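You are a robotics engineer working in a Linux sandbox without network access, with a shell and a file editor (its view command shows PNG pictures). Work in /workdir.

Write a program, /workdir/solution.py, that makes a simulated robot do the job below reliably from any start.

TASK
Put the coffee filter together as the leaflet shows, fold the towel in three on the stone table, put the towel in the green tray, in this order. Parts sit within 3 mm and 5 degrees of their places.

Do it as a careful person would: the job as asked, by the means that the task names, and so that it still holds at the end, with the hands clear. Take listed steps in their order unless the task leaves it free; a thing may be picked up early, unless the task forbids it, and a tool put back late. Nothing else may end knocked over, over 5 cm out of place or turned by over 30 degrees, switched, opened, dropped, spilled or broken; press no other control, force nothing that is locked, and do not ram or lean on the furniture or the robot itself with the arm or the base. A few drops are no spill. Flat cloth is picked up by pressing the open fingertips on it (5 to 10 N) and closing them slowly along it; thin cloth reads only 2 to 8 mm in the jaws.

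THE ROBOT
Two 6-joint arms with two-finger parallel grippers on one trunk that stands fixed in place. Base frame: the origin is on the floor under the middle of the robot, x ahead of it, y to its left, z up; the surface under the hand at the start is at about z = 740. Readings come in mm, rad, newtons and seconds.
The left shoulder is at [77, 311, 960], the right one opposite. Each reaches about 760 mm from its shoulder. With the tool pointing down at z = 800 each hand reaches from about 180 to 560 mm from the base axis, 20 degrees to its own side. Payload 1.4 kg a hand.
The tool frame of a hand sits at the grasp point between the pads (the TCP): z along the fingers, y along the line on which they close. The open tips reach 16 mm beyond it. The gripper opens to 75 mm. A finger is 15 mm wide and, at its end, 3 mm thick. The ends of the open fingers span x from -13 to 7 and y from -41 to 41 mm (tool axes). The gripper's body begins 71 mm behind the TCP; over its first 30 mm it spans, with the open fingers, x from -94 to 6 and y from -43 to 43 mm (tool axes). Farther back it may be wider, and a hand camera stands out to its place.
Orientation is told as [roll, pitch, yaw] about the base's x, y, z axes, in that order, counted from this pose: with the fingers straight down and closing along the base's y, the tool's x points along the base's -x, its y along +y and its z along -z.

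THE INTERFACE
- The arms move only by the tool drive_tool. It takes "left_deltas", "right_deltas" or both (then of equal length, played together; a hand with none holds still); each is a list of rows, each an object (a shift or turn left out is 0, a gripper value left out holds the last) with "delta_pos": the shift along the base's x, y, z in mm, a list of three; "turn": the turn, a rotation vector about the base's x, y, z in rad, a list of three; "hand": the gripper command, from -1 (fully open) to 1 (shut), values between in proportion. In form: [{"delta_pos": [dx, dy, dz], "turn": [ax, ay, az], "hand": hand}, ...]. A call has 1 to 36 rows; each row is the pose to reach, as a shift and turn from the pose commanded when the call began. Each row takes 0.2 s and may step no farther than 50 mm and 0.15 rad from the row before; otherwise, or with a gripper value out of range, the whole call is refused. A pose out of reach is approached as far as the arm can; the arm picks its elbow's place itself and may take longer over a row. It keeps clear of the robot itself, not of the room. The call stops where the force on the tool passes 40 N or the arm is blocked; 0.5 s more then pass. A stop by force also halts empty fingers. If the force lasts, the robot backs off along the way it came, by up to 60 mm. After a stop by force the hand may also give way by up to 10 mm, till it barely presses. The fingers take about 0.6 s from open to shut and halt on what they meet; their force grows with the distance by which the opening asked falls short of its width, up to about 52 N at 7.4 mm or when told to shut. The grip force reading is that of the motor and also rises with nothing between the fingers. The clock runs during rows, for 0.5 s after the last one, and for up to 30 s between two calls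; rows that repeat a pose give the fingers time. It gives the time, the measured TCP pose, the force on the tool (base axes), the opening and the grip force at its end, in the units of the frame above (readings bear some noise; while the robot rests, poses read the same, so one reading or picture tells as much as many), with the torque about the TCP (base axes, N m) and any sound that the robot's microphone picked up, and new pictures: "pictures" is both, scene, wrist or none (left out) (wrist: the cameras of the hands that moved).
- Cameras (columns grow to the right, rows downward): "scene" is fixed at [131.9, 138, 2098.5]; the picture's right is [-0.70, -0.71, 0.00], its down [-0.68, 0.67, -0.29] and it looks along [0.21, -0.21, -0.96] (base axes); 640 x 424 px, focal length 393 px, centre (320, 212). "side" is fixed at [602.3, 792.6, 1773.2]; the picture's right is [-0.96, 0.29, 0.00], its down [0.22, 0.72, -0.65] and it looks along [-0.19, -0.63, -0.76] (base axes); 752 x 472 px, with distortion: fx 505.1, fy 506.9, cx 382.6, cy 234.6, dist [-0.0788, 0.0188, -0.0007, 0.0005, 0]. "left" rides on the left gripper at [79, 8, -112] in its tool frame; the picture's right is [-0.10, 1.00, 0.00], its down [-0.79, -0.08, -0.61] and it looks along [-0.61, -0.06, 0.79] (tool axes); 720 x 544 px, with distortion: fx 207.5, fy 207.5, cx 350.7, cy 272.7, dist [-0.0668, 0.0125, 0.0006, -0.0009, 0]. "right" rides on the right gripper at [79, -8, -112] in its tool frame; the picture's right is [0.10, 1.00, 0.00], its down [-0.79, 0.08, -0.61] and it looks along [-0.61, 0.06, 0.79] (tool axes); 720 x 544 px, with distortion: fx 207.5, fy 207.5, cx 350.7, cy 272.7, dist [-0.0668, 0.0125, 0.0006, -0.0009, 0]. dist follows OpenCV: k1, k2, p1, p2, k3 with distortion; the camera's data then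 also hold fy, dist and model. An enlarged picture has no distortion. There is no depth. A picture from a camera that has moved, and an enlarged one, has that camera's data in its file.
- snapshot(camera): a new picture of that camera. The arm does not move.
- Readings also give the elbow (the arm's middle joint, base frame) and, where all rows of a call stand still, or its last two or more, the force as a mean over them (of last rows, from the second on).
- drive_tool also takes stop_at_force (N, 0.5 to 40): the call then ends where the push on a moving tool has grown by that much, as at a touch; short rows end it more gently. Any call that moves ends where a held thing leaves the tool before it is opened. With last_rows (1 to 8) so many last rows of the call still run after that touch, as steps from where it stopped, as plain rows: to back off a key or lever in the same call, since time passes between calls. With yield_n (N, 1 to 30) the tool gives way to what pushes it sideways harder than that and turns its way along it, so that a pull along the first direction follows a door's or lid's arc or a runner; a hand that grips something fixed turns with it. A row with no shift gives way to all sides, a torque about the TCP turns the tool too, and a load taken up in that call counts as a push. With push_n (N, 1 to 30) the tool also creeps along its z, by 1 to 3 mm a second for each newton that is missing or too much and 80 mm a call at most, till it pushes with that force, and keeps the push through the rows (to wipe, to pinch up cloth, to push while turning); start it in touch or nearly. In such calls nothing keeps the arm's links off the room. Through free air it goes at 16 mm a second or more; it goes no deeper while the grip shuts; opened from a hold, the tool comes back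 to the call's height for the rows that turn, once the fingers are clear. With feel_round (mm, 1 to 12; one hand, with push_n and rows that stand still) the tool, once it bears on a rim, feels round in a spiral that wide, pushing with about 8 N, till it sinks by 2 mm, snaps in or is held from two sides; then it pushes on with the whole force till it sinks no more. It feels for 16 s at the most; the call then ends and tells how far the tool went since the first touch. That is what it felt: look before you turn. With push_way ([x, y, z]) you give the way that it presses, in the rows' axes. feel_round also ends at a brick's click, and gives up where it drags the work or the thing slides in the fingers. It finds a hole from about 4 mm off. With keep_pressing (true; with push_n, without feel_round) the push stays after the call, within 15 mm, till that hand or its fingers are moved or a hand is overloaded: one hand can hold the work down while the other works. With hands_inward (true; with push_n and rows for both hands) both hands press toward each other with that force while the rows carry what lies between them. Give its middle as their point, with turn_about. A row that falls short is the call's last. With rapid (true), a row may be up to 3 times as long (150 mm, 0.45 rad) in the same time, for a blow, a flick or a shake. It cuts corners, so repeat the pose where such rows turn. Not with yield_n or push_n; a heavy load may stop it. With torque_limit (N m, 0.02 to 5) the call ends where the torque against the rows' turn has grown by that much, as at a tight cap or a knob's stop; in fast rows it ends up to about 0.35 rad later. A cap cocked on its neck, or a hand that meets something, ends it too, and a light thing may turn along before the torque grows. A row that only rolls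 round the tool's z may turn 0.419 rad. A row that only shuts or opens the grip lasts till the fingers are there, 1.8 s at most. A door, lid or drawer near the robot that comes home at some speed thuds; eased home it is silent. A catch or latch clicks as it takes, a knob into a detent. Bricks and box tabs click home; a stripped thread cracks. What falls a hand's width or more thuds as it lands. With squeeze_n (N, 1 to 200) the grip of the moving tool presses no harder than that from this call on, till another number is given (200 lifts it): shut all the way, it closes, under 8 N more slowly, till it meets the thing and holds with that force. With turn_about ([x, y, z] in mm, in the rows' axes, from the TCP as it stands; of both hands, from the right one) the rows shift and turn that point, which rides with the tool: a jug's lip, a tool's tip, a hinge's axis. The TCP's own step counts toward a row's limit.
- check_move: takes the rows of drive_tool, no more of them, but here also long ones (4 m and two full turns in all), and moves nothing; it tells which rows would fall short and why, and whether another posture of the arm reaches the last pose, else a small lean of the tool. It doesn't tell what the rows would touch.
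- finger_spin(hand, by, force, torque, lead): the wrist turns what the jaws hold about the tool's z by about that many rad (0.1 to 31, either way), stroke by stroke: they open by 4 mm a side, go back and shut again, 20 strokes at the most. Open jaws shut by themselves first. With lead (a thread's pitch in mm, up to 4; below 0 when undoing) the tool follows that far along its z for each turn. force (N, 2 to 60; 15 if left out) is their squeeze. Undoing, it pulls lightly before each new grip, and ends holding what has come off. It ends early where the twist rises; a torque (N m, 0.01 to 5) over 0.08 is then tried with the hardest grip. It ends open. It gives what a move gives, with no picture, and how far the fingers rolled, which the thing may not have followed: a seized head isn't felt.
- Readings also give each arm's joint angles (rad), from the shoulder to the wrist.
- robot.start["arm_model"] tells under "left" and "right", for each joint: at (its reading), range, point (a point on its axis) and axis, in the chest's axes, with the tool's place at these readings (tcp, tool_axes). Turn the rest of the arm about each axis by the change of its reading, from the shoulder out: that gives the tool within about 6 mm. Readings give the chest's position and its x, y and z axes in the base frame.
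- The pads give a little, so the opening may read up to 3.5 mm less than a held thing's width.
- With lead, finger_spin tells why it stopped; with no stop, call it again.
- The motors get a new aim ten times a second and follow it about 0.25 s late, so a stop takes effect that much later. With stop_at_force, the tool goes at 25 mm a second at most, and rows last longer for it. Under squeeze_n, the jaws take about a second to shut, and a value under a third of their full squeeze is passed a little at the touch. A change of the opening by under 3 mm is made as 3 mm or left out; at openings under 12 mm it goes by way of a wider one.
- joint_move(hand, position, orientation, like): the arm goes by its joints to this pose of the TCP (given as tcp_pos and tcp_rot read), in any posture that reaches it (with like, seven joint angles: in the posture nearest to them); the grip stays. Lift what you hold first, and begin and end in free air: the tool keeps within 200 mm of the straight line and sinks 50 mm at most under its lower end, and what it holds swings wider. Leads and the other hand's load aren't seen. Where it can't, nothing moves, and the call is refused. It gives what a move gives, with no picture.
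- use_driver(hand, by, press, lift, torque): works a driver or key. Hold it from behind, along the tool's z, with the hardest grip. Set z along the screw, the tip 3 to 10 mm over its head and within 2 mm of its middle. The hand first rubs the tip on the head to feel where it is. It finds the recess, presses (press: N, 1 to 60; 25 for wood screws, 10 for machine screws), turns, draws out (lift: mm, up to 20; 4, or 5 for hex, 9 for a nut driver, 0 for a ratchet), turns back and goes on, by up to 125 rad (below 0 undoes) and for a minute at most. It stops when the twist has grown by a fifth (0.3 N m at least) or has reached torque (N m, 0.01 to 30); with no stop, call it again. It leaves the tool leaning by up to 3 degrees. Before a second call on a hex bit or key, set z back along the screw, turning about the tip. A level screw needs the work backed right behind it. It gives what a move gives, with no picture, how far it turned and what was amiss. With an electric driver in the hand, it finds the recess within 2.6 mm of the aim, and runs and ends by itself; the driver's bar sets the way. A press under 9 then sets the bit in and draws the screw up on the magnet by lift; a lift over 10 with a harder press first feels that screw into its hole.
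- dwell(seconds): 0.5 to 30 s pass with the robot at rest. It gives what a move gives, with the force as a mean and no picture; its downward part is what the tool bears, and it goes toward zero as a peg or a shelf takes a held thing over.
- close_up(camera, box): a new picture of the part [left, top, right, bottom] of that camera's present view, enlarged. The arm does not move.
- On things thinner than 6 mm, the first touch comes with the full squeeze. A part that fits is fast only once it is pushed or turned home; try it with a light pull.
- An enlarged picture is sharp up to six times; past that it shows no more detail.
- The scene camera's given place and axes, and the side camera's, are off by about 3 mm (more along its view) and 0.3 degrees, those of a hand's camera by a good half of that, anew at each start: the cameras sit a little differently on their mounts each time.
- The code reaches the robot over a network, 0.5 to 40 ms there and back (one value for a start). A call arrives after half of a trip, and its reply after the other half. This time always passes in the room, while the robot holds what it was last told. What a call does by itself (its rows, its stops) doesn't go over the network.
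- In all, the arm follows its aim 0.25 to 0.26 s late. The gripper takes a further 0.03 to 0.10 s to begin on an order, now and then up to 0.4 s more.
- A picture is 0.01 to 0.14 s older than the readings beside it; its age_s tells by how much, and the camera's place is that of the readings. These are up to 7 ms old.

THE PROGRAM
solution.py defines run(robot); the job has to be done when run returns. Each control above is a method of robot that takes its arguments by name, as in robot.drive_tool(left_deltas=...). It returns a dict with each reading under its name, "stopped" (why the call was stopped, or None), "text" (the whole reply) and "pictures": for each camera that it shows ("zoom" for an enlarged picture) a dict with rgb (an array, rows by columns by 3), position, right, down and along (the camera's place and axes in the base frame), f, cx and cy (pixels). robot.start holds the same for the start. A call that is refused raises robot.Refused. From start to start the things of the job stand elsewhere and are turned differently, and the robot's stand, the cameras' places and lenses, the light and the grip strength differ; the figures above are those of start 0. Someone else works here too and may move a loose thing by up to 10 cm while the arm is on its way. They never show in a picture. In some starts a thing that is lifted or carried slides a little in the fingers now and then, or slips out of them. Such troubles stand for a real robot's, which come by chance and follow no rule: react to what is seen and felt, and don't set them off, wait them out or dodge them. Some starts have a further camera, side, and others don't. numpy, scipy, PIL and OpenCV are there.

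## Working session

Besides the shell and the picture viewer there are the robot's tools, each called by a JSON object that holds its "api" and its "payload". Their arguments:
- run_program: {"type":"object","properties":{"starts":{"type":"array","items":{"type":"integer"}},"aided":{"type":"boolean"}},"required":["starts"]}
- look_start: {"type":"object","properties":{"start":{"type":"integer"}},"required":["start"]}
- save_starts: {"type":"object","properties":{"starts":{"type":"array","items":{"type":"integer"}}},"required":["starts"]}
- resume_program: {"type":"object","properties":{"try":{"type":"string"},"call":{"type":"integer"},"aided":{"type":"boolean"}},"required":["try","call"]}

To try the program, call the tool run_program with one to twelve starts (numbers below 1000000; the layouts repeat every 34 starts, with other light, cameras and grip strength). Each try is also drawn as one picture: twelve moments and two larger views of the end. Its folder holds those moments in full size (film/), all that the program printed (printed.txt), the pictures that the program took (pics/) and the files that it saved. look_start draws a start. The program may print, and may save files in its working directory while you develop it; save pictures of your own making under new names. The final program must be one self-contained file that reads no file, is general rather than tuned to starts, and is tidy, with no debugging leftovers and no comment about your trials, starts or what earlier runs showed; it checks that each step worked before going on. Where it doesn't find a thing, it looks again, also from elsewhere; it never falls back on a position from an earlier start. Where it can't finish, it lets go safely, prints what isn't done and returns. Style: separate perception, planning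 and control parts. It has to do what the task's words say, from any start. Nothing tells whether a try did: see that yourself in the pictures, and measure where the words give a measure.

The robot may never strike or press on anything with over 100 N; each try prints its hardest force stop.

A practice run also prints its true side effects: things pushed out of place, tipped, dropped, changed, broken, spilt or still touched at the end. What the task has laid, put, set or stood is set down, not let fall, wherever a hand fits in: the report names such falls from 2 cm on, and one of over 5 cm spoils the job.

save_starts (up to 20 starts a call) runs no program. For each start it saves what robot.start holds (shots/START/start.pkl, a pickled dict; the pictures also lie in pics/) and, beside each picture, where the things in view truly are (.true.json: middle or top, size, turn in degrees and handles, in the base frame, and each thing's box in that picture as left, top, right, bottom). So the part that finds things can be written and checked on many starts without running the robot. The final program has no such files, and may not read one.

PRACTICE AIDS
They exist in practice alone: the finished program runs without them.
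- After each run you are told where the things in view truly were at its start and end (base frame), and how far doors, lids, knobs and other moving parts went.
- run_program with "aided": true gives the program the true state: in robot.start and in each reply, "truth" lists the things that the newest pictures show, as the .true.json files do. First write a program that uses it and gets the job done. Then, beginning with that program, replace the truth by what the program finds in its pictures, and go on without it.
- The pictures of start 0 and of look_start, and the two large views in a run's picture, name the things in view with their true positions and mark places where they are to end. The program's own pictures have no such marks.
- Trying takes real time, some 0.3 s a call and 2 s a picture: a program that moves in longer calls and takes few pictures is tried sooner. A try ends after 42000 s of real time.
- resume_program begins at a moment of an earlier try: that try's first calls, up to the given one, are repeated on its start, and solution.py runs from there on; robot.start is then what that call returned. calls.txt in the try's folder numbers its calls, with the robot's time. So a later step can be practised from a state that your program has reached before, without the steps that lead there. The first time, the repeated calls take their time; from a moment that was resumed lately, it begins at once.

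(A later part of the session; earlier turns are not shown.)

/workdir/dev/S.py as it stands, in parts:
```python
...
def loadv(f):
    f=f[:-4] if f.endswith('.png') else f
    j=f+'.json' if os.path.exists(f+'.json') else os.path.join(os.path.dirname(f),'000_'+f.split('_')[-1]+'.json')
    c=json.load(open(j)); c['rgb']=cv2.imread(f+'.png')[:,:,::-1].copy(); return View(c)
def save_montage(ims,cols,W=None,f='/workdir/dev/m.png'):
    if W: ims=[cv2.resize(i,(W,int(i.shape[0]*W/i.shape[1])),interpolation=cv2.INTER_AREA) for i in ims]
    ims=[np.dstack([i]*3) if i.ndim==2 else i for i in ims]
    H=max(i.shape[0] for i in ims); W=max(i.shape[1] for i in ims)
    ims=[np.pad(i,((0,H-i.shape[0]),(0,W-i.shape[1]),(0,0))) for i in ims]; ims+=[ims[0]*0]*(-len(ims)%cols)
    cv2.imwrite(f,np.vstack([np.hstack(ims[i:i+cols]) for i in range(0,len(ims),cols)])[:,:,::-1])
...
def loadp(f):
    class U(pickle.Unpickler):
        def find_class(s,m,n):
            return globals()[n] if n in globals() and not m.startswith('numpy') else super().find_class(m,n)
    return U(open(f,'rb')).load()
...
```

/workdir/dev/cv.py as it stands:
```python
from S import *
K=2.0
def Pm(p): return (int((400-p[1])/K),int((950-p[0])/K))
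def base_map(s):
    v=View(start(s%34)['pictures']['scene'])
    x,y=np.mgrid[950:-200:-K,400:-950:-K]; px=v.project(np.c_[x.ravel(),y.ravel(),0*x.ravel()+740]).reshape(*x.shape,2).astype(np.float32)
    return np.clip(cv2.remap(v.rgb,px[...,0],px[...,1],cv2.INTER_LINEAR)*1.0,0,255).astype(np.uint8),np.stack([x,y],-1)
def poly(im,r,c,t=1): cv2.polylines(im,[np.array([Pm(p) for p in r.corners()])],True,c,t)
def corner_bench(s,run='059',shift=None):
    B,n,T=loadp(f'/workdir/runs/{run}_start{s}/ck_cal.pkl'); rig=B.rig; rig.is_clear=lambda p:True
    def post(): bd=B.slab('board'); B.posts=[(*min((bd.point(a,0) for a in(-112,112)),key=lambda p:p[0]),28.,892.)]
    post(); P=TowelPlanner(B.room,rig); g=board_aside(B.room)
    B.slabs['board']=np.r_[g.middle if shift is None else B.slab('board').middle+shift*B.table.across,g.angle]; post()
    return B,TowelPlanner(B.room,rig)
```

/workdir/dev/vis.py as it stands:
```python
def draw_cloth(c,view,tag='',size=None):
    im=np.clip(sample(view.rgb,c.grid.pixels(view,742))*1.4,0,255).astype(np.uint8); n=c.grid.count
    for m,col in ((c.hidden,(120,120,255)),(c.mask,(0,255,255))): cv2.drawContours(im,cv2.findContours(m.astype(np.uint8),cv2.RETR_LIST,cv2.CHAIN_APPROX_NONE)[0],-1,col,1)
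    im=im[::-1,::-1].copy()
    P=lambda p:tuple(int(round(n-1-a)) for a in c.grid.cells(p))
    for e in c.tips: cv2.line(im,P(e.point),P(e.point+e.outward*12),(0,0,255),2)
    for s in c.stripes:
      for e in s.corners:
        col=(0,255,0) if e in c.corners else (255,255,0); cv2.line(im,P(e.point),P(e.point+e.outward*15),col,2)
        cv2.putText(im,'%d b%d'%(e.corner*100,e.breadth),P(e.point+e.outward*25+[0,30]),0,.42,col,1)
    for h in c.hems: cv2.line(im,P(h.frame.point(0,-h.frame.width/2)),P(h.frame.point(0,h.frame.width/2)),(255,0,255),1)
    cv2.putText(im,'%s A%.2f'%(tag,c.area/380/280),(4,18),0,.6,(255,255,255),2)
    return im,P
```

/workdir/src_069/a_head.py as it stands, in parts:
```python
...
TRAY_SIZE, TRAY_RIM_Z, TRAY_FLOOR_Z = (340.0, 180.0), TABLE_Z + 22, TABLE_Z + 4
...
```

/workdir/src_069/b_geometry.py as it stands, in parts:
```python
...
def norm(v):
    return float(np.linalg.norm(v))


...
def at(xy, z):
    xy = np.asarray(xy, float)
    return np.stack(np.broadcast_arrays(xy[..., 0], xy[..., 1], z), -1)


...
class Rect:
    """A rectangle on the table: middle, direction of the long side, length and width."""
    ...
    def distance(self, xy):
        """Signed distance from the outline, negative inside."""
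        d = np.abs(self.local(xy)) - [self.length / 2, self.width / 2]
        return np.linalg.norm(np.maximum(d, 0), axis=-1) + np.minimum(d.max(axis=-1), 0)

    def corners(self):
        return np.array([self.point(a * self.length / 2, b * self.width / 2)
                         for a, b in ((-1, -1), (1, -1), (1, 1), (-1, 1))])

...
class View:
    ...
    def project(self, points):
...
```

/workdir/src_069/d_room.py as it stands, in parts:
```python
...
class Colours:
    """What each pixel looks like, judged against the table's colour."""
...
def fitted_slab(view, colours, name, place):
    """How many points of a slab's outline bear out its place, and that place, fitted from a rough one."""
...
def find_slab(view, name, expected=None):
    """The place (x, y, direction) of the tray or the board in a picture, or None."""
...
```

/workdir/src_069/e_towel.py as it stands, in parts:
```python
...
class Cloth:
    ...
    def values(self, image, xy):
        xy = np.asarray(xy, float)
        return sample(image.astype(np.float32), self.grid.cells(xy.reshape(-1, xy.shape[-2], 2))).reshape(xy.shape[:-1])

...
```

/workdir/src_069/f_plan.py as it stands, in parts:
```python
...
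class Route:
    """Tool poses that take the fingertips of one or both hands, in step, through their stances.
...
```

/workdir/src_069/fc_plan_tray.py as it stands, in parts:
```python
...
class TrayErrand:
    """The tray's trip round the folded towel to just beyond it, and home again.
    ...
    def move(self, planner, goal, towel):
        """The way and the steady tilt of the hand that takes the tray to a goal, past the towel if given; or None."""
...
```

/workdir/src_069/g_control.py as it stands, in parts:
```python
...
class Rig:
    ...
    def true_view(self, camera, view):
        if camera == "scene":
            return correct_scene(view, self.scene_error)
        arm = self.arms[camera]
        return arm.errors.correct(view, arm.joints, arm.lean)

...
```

```bash
cd /workdir/dev; cat > t98.py <<'E'
from cv import *
J,n,T=loadp('/workdir/runs/069_start286/ck_f_717.pkl'); B=J.bench; print(B.slabs, [ (t['name'],t.get('middle',t.get('top')),t.get('turn')) for t in (T if isinstance(T,list) else T.values()) if 'tray' in t['name']] if T else None)
E=TrayErrand(J.home,J.planner.lane,B.table); print(E.home.middle,E.outpost.middle,E.outpost.angle)
fs=sorted(glob.glob('/workdir/runs/069_start286/pics/*_scene.png'),key=lambda f:int(os.path.basename(f).split('_')[0]))
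ims=[]
for f in [f for f in fs if int(os.path.basename(f).split('_')[0])>715]:
    v=loadv(f)
    if v.focal[0]>450: continue
    v=B.rig.true_view('scene',v); ex=np.r_[E.outpost.middle,E.outpost.angle]; col=Colours(v)
    r=find_slab(v,'tray'); print(os.path.basename(f),fitted_slab(v,col,'tray',ex),None if r is None else fitted_slab(v,col,'tray',r))
    im=cv2.resize(v.rgb,None,fx=2,fy=2)
    for p,c in ((ex,(255,0,0)),(find_slab(v,'tray',ex),(0,255,0))):
        if p is not None: cv2.polylines(im,[np.int32(2*v.project(at(Rect(p[:2],p[2],*TRAY_SIZE).corners(),TRAY_RIM_Z)))],True,c,1)
    ims.append(im)
    if len(ims)==6: break
save_montage(ims,2,900)
E
python3 t98.py
```

```text
{'tray': array([  26.82, -458.94,   -0.78]), 'board': array([591.41,  36.49,  -0.87])} [('towel tray', [35.0, -461.0, 744.0], None), ('green tray', None, None)]
[  26.82 -458.94] [ 147.55 -578.62] -0.7810277154421092Traceback (most recent call last):
  File "/workdir/dev/t98.py", line 16, in <module>
    save_montage(ims,2,900)
    ~~~~~~~~~~~~^^^^^^^^^^^
  File "/workdir/dev/S.py", line 18, in save_montage
    H=max(i.shape[0] for i in ims); W=max(i.shape[1] for i in ims)
ValueError: max() iterable argument is empty
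```

View /workdir/dev/m.png

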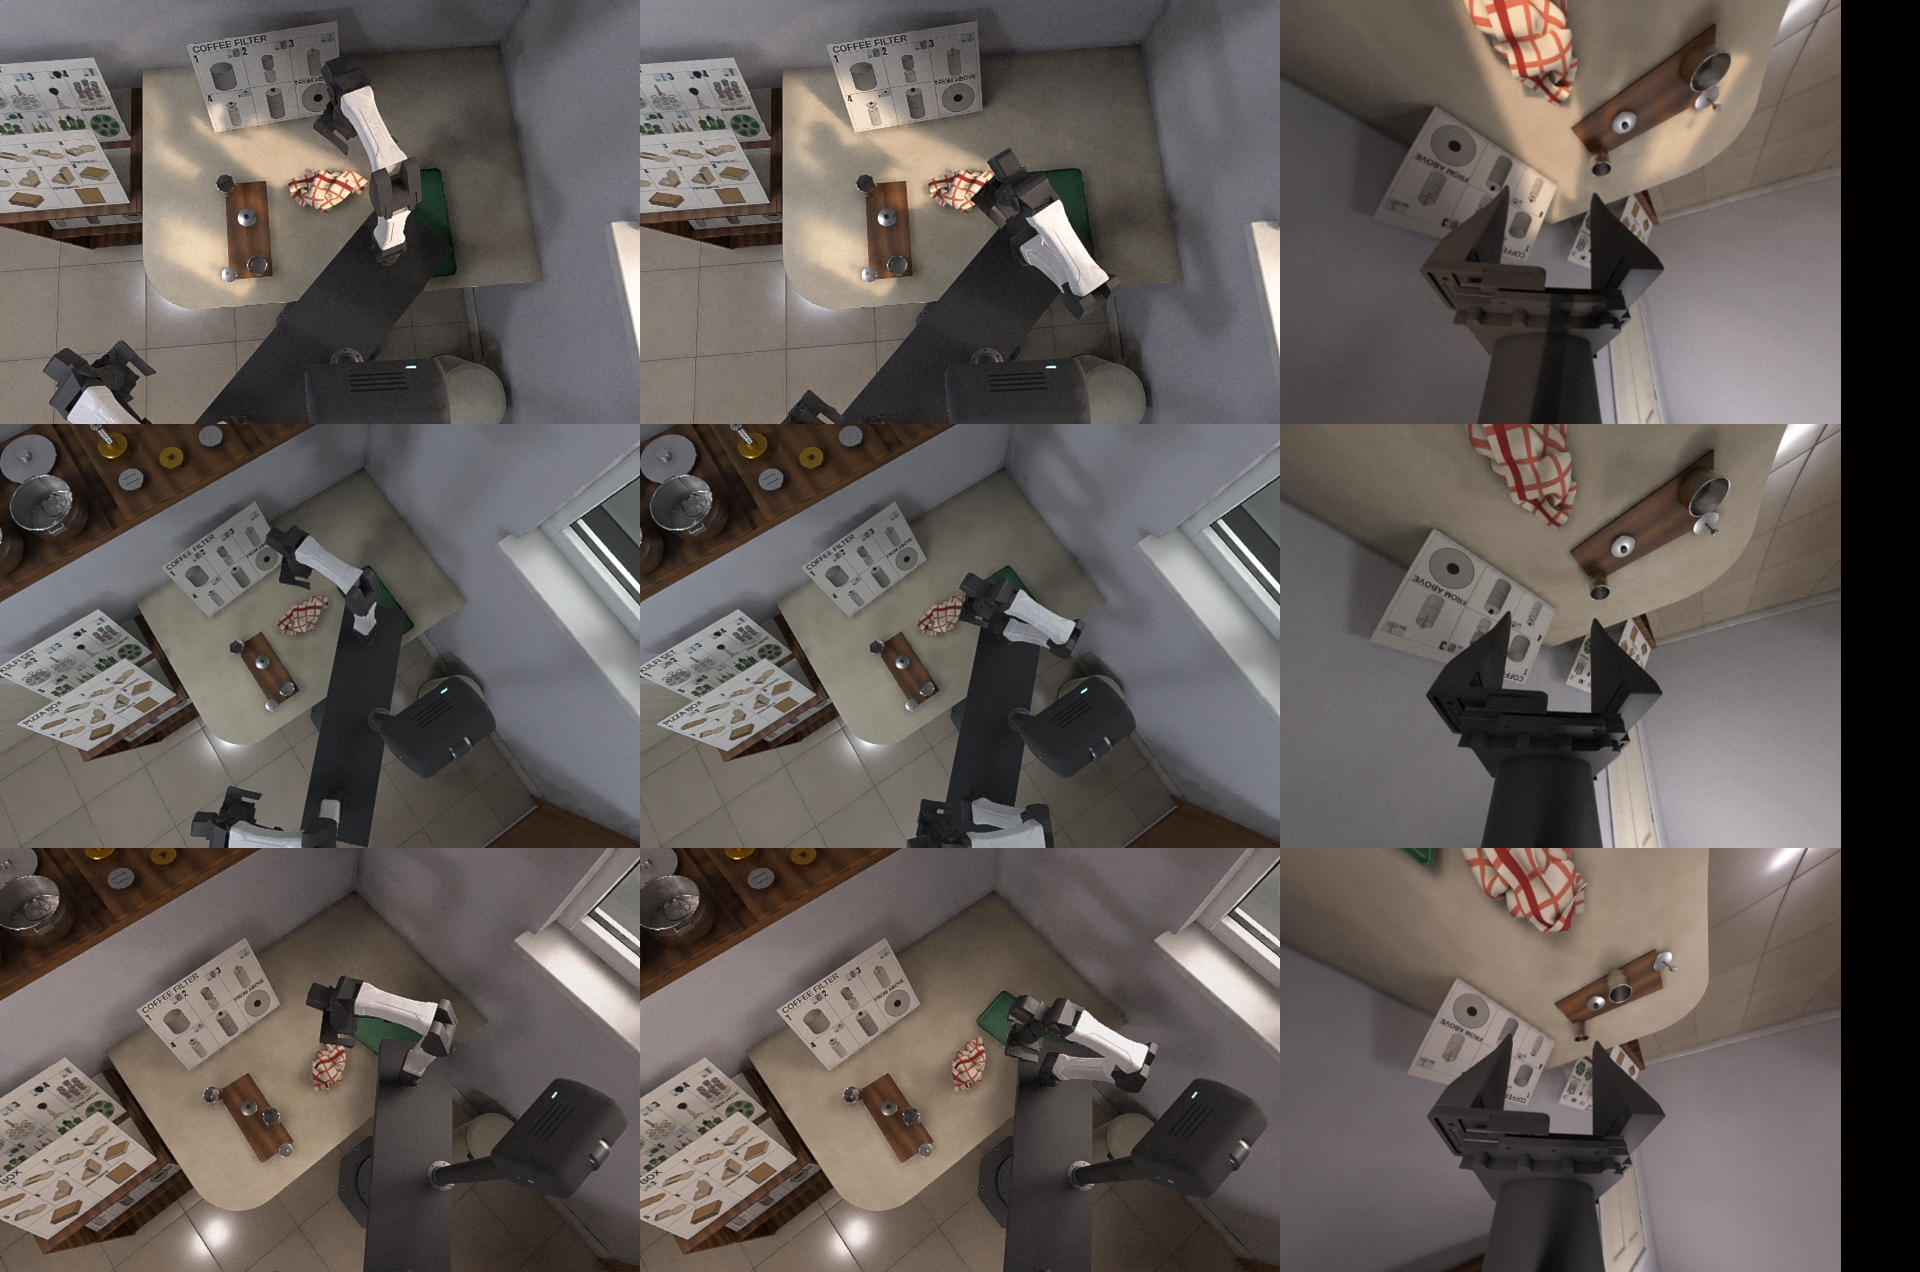

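```bash
cd /workdir/dev; sed -i "s/    if v.focal\[0\]>450: continue/    if v.focal[0]>1.1*B.rig.lenses['scene'].focal[0]: continue/" t98.py; python3 t98.py
```

```text
{'tray': array([  26.82, -458.94,   -0.78]), 'board': array([591.41,  36.49,  -0.87])} [('towel tray', [35.0, -461.0, 744.0], None), ('green tray', None, None)]
[  26.82 -458.94] [ 147.55 -578.62] -0.7810277154421092
718_scene.png (np.int64(24), array([ 149.1 , -577.06,   -0.77])) (np.int64(64), array([  27.61, -458.21,   -0.78]))
737_scene.png (np.int64(25), array([ 149.16, -577.  ,   -0.77])) (np.int64(62), array([  27.77, -458.4 ,   -0.78]))
740_scene.png (np.int64(19), array([ 148.52, -577.64,   -0.78])) (np.int64(54), array([  27.09, -457.65,   -0.78]))
752_scene.png (np.int64(25), array([ 148.62, -577.54,   -0.78])) (np.int64(67), array([  27.5 , -458.52,   -0.78]))
766_scene.png (np.int64(24), array([ 148.3 , -577.87,   -0.79])) (np.int64(65), array([  27.48, -458.27,   -0.78]))
770_scene.png (np.int64(19), array([ 148.64, -577.53,   -0.78])) (np.int64(54), array([  26.88, -457.86,   -0.78]))
```

View /workdir/dev/m.png

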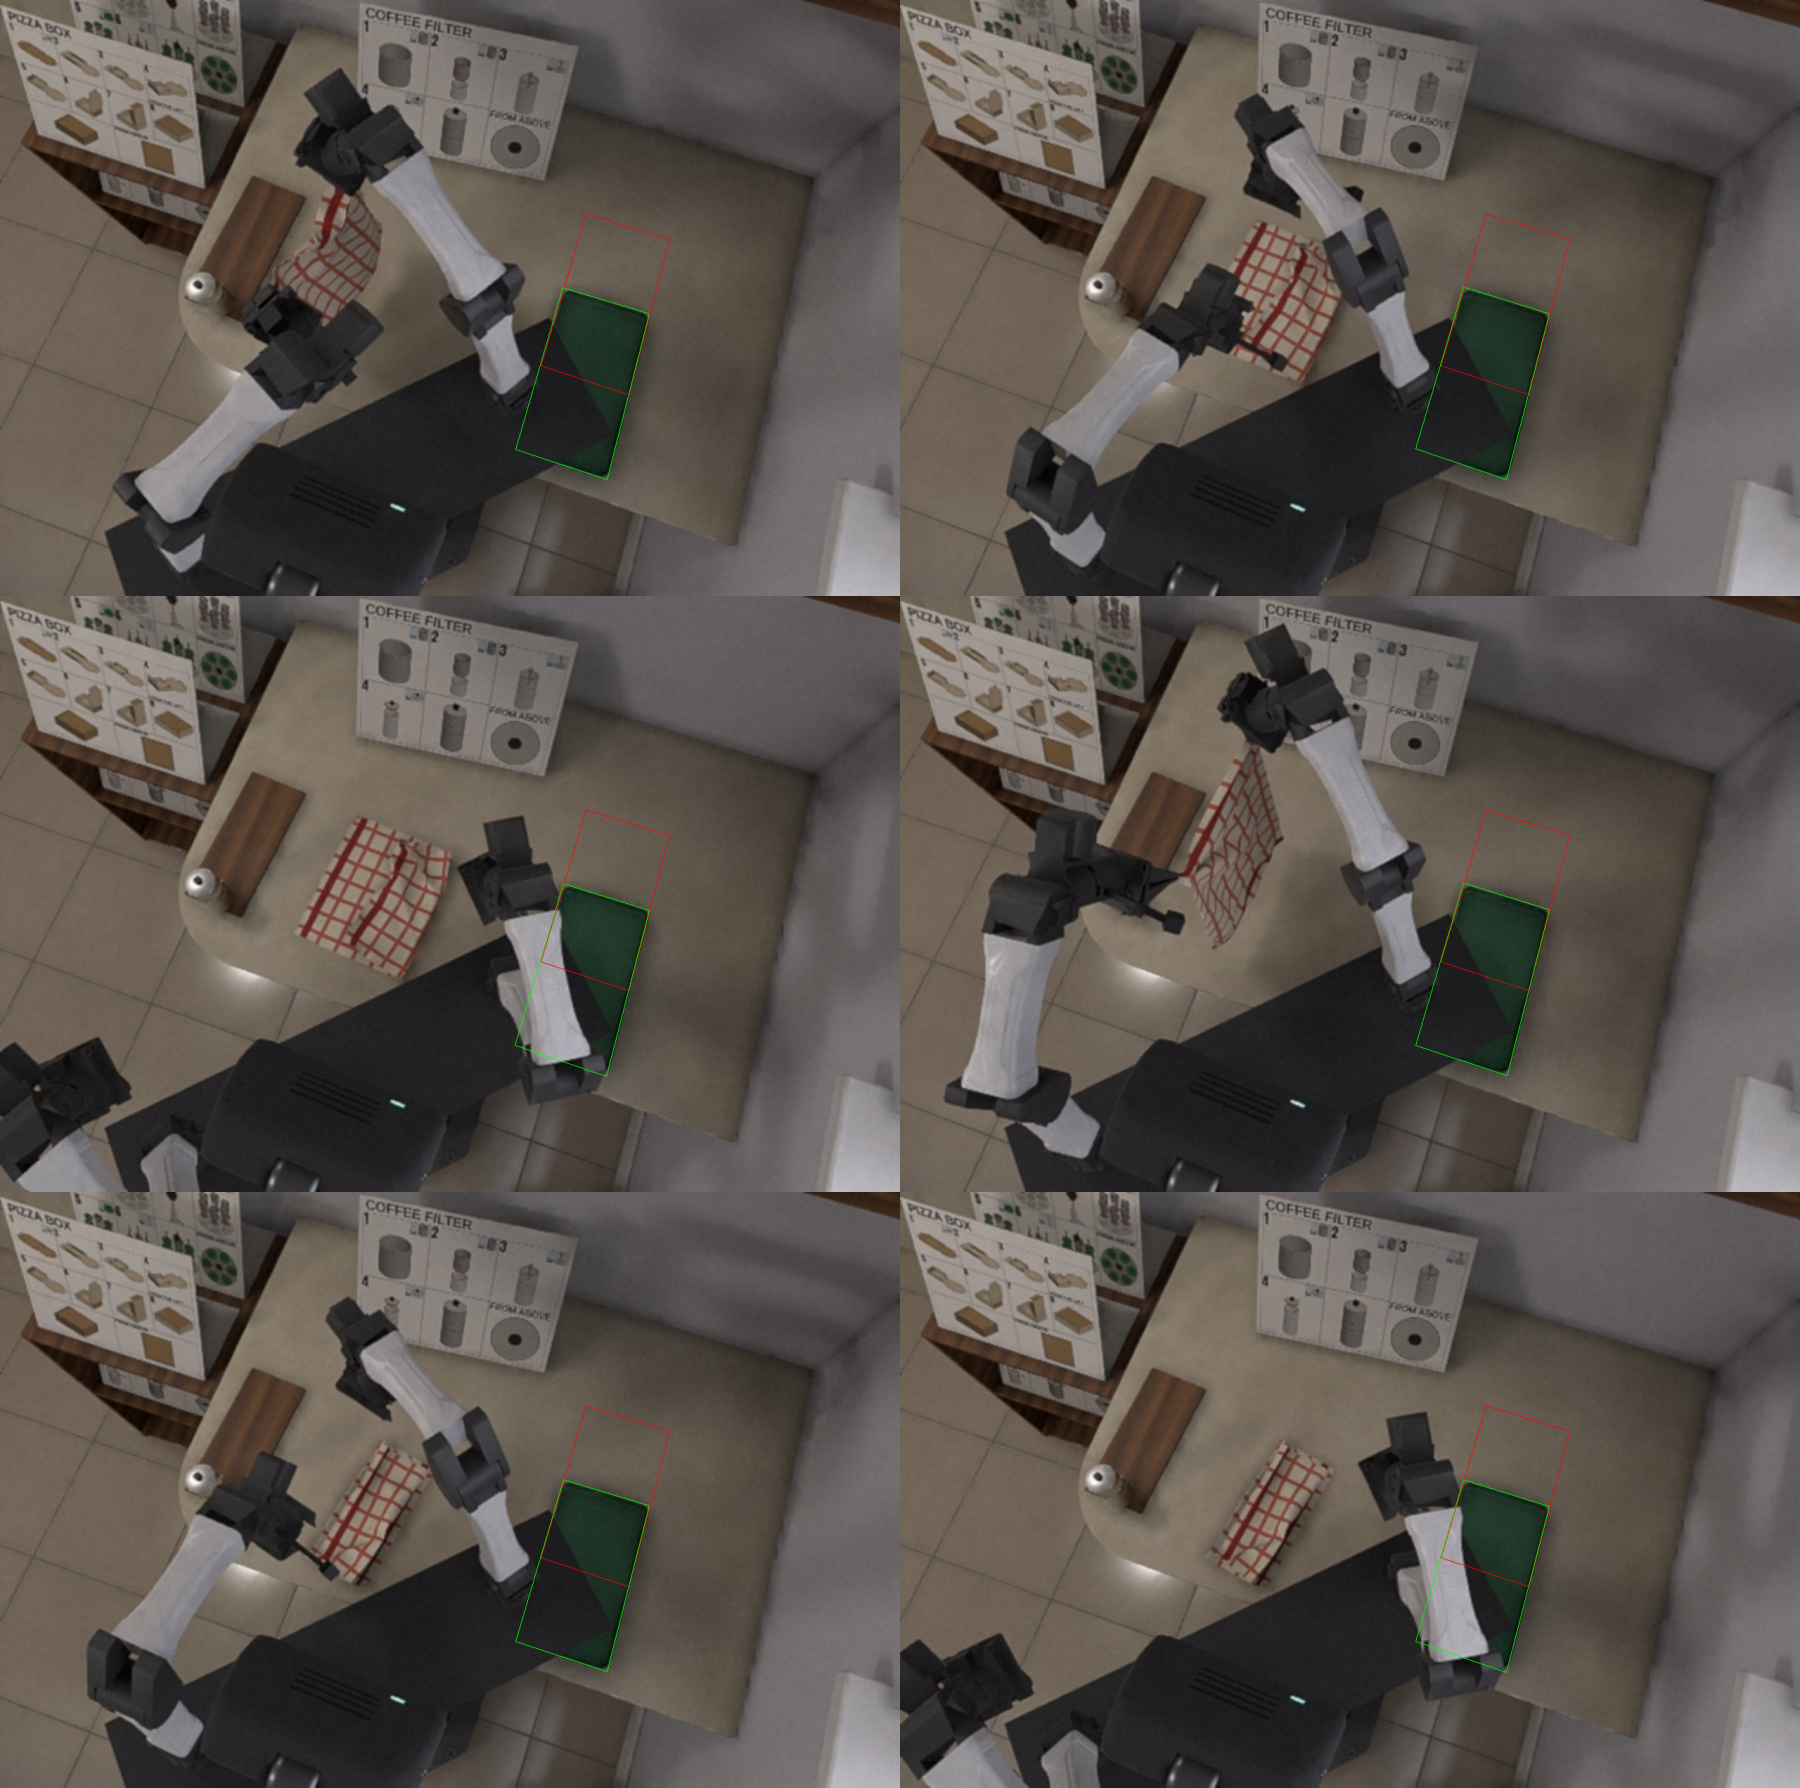

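```bash
cd /workdir/dev; sed -i "s/>715\]/>780]/; s/len(ims)==6/len(ims)==4/; s/2,900/2,700/" t98.py; python3 t98.py; grep -n "TRAY" tw.py | cut -c1-420; sed -n '768,800p' ../runs/069_start286/calls.txt | cut -c1-200
```

```text
{'tray': array([  26.82, -458.94,   -0.78]), 'board': array([591.41,  36.49,  -0.87])} [('towel tray', [35.0, -461.0, 744.0], None), ('green tray', None, None)]
[  26.82 -458.94] [ 147.55 -578.62] -0.7810277154421092
787_scene.png (np.int64(35), array([ 149.53, -576.63,   -0.82])) (np.int64(60), array([  81.1 , -503.44,   -0.82]))
788_scene.png (np.int64(35), array([ 149.54, -576.62,   -0.82])) (np.int64(60), array([  81.05, -503.42,   -0.82]))
803_scene.png (np.int64(46), array([ 153.5, -572.6,   -0.8])) (np.int64(66), array([ 118.45, -536.29,   -0.8 ]))
804_scene.png (np.int64(45), array([ 153.56, -572.54,   -0.81])) (np.int64(66), array([ 118.47, -536.16,   -0.8 ]))
93:    c=np.array(t['centre'])+toff(self.bench); print('TRAY #%d-%d'%(n,spy.n),'off',goal.local(c).astype(int),'turn %.0f'%np.degrees(wrap(np.radians(t['yaw']+90)-goal.angle,np.pi)),'z',t['centre'][2],ok); return ok
768 1156.7 s close_up
769 1160.2 s drive_tool
770 1160.9 s drive_tool
771 1161.6 s drive_tool
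772 1163.4 s drive_tool
773 1164.5 s drive_tool
774 1166.0 s drive_tool
775 1167.2 s drive_tool
776 1169.1 s drive_tool
777 1170.2 s drive_tool
778 1172.8 s drive_tool
779 1173.8 s dwell
780 1173.8 s snapshot
781 1173.8 s snapshot
782 1174.8 s close_up
783 1178.1 s drive_tool
784 1178.8 s drive_tool
785 1179.6 s drive_tool
786 1181.3 s drive_tool
787 1182.5 s drive_tool
788 1184.0 s drive_tool
789 1185.1 s drive_tool
790 1187.0 s drive_tool
791 1188.2 s drive_tool
792 1190.7 s drive_tool
793 1191.7 s dwell
794 1191.8 s snapshot
795 1191.8 s snapshot
796 1192.7 s close_up
797 1196.0 s drive_tool
798 1196.8 s drive_tool
799 1197.5 s drive_tool
800 1199.2 s drive_tool
```

View /workdir/dev/m.png

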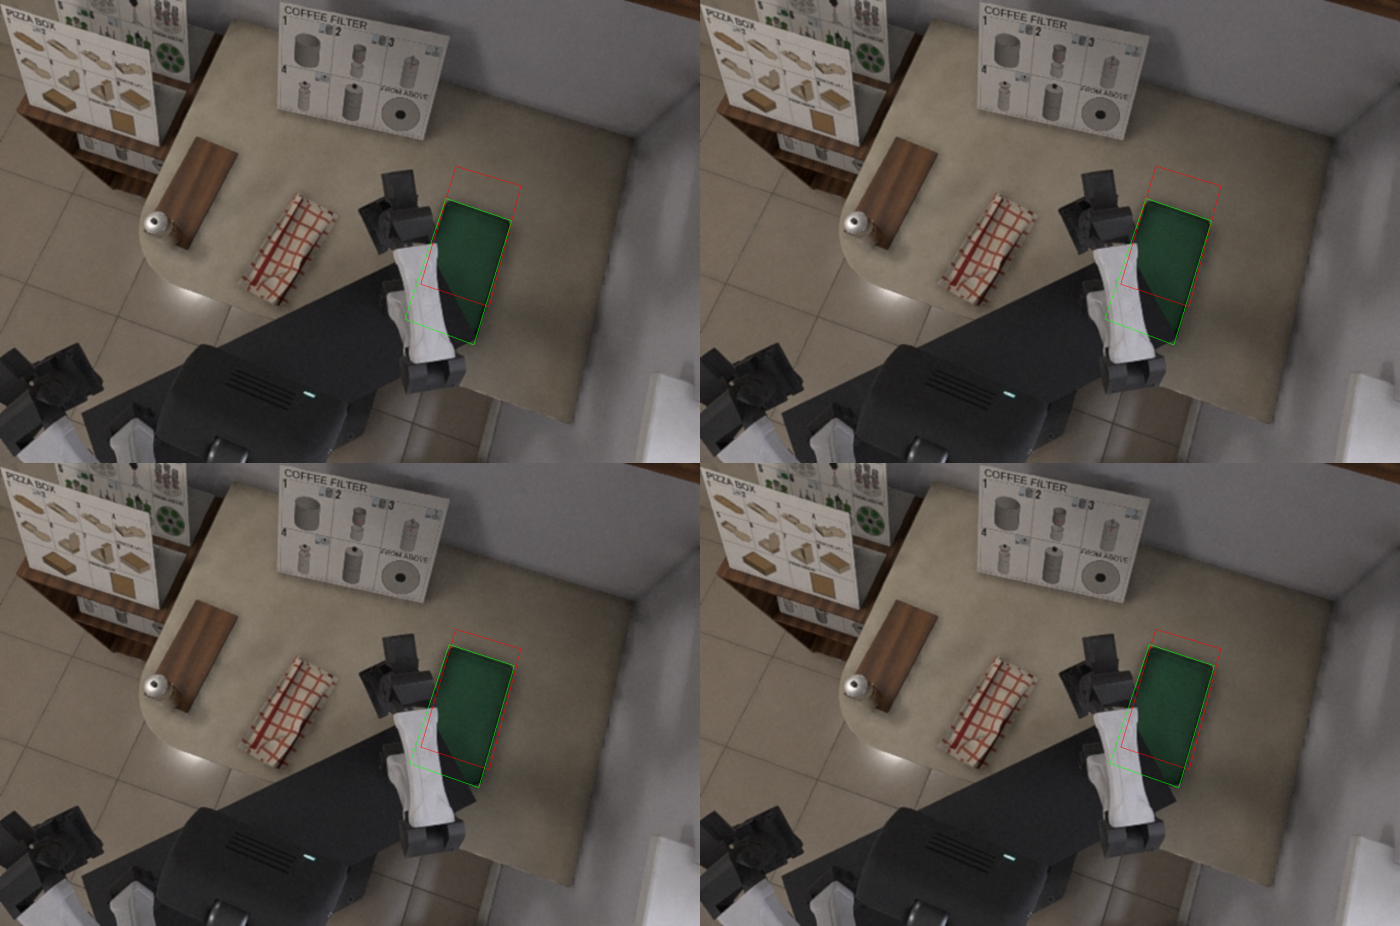

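```bash
cd /workdir/dev; sed -i "s/>780\]/>810]/; s/len(ims)==4/len(ims)==8/" t98.py; cat >> t98.py <<'E'
p=find_slab(v,'tray',ex); print(p,E.outpost.distance(Rect(p[:2],p[2],*TRAY_SIZE).corners()))
E
python3 t98.py; sed -n 80,100p tw.py | cut -c1-330; grep -n "class Rect" -A42 ../src/b_geometry.py; tail -12 ../runs/069_start286/log.txt | cut -c1-160
```

```text
{'tray': array([  26.82, -458.94,   -0.78]), 'board': array([591.41,  36.49,  -0.87])} [('towel tray', [35.0, -461.0, 744.0], None), ('green tray', None, None)]
[  26.82 -458.94] [ 147.55 -578.62] -0.7810277154421092
817_scene.png (np.int64(69), array([ 138.39, -558.77,   -0.81])) (np.int64(69), array([ 138.38, -558.78,   -0.81]))
818_scene.png (np.int64(70), array([ 138.26, -558.83,   -0.81])) (np.int64(70), array([ 138.25, -558.83,   -0.81]))
831_scene.png (np.int64(69), array([ 141.06, -559.58,   -0.8 ])) (np.int64(69), array([ 141.06, -559.57,   -0.8 ]))
832_scene.png (np.int64(68), array([ 140.93, -559.51,   -0.8 ])) (np.int64(68), array([ 140.93, -559.5 ,   -0.8 ]))
845_scene.png (np.int64(72), array([ 141.05, -559.79,   -0.8 ])) (np.int64(72), array([ 141.04, -559.79,   -0.8 ]))
846_scene.png (np.int64(70), array([ 140.97, -559.83,   -0.8 ])) (np.int64(70), array([ 140.95, -559.85,   -0.8 ]))
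859_scene.png (np.int64(70), array([ 142.2 , -559.34,   -0.8 ])) (np.int64(70), array([ 142.2 , -559.33,   -0.8 ]))
860_scene.png (np.int64(70), array([ 142.29, -559.16,   -0.8 ])) (np.int64(70), array([ 142.28, -559.15,   -0.8 ]))
[ 142.29 -559.16   -0.8 ] [18.83 -7.47  7.44 20.48]
_flaw=Cloth.fold_flaw
def dev_flaw(self):
    J=DEV['J']; f=_flaw(self); b=self.box(); C=tcorners(J); t=J.bench.slab('tray')
    print('PACKET #%d t%d flaw %.0f true'%(J.rig.robot.n,J.rig.robot.t,f),true_err(C).astype(int),'hems %d %d'%(norm(C[0]-C[1]),norm(C[2]-C[3])),'%d x %d'%(b.length,b.width),'out %d'%t.distance(self.points).max(),'at',t.local(b.middle).astype(int),'z',int(C[:,2].max()-740)); return f
Cloth.fold_flaw=dev_flaw
_so=ClothHands.smooth_out
def dev_so(self,*a):
    J=DEV['J']; C=tcorners(J); op=[self.arms[h].opening for h in SIDES]; sp=self.span(); _so(self,*a); self.rig.picture('scene'); D=tcorners(J); i=min((0,2),key=lambda i:norm(D[i]+D[i+1]-self.tip('left')-self.tip('right')))
    print('WIPE #%d'%self.rig.robot.n,sys._getframe(1).f_code.co_name,op,'span %d hem before %d after %d z'%(sp,norm(C[i]-C[i+1]),norm(D[i]-D[i+1])),(D[i:i+2,2]-740).astype(int))
ClothHands.smooth_out=dev_so
_st=TowelJob.slide_tray
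def dev_st(self,goal,*a):
    spy=self.rig.robot; n=spy.n; ok=_st(self,goal,*a); self.bench.park(); self.rig.picture('scene'); t=spy.truth['green tray']
    c=np.array(t['centre'])+toff(self.bench); print('TRAY #%d-%d'%(n,spy.n),'off',goal.local(c).astype(int),'turn %.0f'%np.degrees(wrap(np.radians(t['yaw']+90)-goal.angle,np.pi)),'z',t['centre'][2],ok); return ok
TowelJob.slide_tray=dev_st
_carry=ClothHands.carry
def dev_carry(self,ways,*a,**k):
    r=_carry(self,ways,*a,**k); f=sys._getframe(1).f_code.co_name
    if f=='draw' and len(ways['left'])==1: print('LIFTED',[self.arms[h].opening for h in SIDES])
    elif f=='draw': side_top(DEV['J'],'drawn',self.tip('left')/2+self.tip('right')/2-[40,0,0],210); print('DRAWN inset %d'%DEV.get('inset',-1),[self.arms[h].opening for h in SIDES],r)
    if f=='slide': print('SLIDE',r,self.arms['right'].opening,self.arms['right'].force)
75:class Rect:
76-    """A rectangle on the table: middle, direction of the long side, length and width."""
77-
78-    def __init__(self, middle, angle, length, width):
79-        self.middle, self.angle = np.array(middle, float), float(angle)
80-        self.length, self.width = float(length), float(width)
81-        self.along, self.across = heading(angle), left_of(heading(angle))
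82-
83-    def point(self, along, across):
84-        return self.middle + np.multiply.outer(along, self.along) + np.multiply.outer(across, self.across)
85-
86-    def local(self, xy):
87-        return (np.asarray(xy)[..., :2] - self.middle) @ np.c_[self.along, self.across]
88-
89-    def distance(self, xy):
90-        """Signed distance from the outline, negative inside."""
91-        d = np.abs(self.local(xy)) - [self.length / 2, self.width / 2]
92-        return np.linalg.norm(np.maximum(d, 0), axis=-1) + np.minimum(d.max(axis=-1), 0)
93-
94-    def corners(self):
95-        return np.array([self.point(a * self.length / 2, b * self.width / 2)
96-                         for a, b in ((-1, -1), (1, -1), (1, 1), (-1, 1))])
97-
98-    def outline(self):
99-        return np.concatenate(np.linspace(self.corners(), np.roll(self.corners(), 1, 0), 8))
100-
101-
102-class View:
103-    """A picture with its camera. Pixel (0, 0) is the middle of the first pixel."""
104-
105-    def __init__(self, picture):
106-        self.rgb = np.asarray(picture["rgb"])
107-        self.position = np.array(picture["position"], float)
108-        self.axes = Rotation.from_matrix(
109-            np.array([picture["right"], picture["down"], picture["along"]], float)).as_matrix()
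110-        self.focal = np.array([picture["f"], picture.get("fy", picture["f"])], float)
111-        self.centre = np.array([picture["cx"], picture["cy"]], float) - 0.5
112-        self.dist = None if picture.get("dist") is None else np.array(picture["dist"], float)
113-        self.size = np.array(self.rgb.shape[1::-1])
114-
115-    def moved(self, turn, shift):
116-        """The same picture with the camera carried along by x -> turn x + shift."""
117-        other = copy.copy(self)
    ~~~~^^
  File "solution.py", line 2765, in run
    if (self.from_table, self.from_one_hand, self.from_both_hands)[len(held)]():
       ~~~~~~~~~~~~~~~~~~~~~~~~~~~~~~~~~~~~~~~~~~~~~~~~~~~~~~~~~~~~~~~~~~~~~~^^
  File "solution.py", line 2936, in from_table
    cloth, planner = self.survey(), self.planner
                     ~~~~~~~~~~~^^
  File "solution.py", line 3303, in dev_sv
    if self.rig.robot.t>DEV.get('limit',1e9): raise SystemError('time')
                                              ^^^^^^^^^^^^^^^^^^^^^^^^^
SystemError: time
```

```bash
cd /workdir/dev; grep -E "^(SLIDE|TRAY)" ../runs/069_start286/log.txt | head -24 | cut -c1-160; cat > t99.py <<'E'
from cv import *
J,n,T=loadp('/workdir/runs/069_start286/ck_f_717.pkl'); B=J.bench; J.rig.is_clear=lambda p:True
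E=TrayErrand(J.home,J.planner.lane,B.table)
for pl in ([26.8,-459,-.78],[81,-503,-.82],[142,-559,-.8]):
    B.slabs['tray']=np.array(pl); J.planner.room=B.room
    way,tilt=E.move(J.planner,E.outpost,None); print(np.array(way),tilt, [int(norm(w[:2]-J.rig.arms['right'].kinematics.base)) for w in way]); print(Route(B.room,J.rig.arms,{'right':way},np.inf,tilt).tilts)
E
python3 t99.py
```

```text
SLIDE True 21.4 [ 0.4 -1.   0.3]
SLIDE True 21.4 [-1.3  1.4  0.2]
SLIDE False 2.7 [-2.7  2.9  9.9]
TRAY #722-736 off [-94   3] turn -1 z 751.0 True
SLIDE True 19.6 [-0.7 -0.3  0.7]
SLIDE True 19.6 [-0.7  0.3  2. ]
SLIDE False 2.9 [ 0.  -0.2  5.1]
TRAY #738-752 off [-45   7] turn -1 z 751.0 True
SLIDE True 19.9 [-0.4  0.2  0.7]
SLIDE True 19.9 [-0.4  0.2  0.7]
SLIDE True 2.9 [ 0.9 -1.3 -1.5]
TRAY #754-766 off [-7  5] turn -1 z 751.0 True
SLIDE True 19.9 [-1.3  0.1  1.8]
SLIDE True 19.9 [-0.2 -0.2  1.1]
SLIDE True 2.7 [-0.6  2.5  1.4]
TRAY #768-780 off [-6  6] turn -0 z 751.0 True
SLIDE True 19.6 [-0.3 -0.6  1.7]
SLIDE True 19.6 [0.3 0.5 1.5]
SLIDE True 2.7 [-2.1  4.2  1.6]
TRAY #782-794 off [-6  6] turn -0 z 751.0 True
SLIDE True 19.6 [-0.5 -0.2  1.1]
SLIDE True 19.6 [-1.1  0.9  1.4]
SLIDE True 2.7 [-0.7  2.3  0.5]
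TRAY #796-808 off [-5  6] turn -0 z 751.0 True
[[ 174.35 -480.48  750.     -0.78    0.  ]
 [ 204.53 -510.42  750.     -0.78    0.  ]
 [ 234.72 -540.36  750.     -0.78    0.  ]
 [ 264.9  -570.31  750.     -0.78    0.  ]
 [ 295.08 -600.25  750.     -0.78    0.  ]] 0.5999999999999996 [213, 255, 297, 339, 381]
{'right': array([-0.15, -0.  ,  0.25,  0.6 ,  0.6 ])}
[[ 173.   -471.87  750.     -0.82    0.  ]
 [ 189.33 -489.88  750.     -0.81    0.  ]
 [ 205.65 -507.89  750.     -0.8     0.  ]
 [ 221.96 -525.91  750.     -0.79    0.  ]
 [ 238.26 -543.93  750.     -0.78    0.  ]] -0.20000000000000007 [205, 229, 253, 277, 301]
{'right': array([-0.2 , -0.2 , -0.05,  0.1 ,  0.2 ])}
[[ 205.49 -497.34  750.     -0.8     0.  ]
 [ 206.58 -501.95  750.     -0.8     0.  ]
 [ 207.67 -506.55  750.     -0.79    0.  ]
 [ 208.77 -511.16  750.     -0.79    0.  ]
 [ 209.86 -515.77  750.     -0.78    0.  ]] -0.10000000000000009 [245, 249, 253, 258, 262]
{'right': array([-0.1 , -0.05, -0.05, -0.  , -0.  ])}
```

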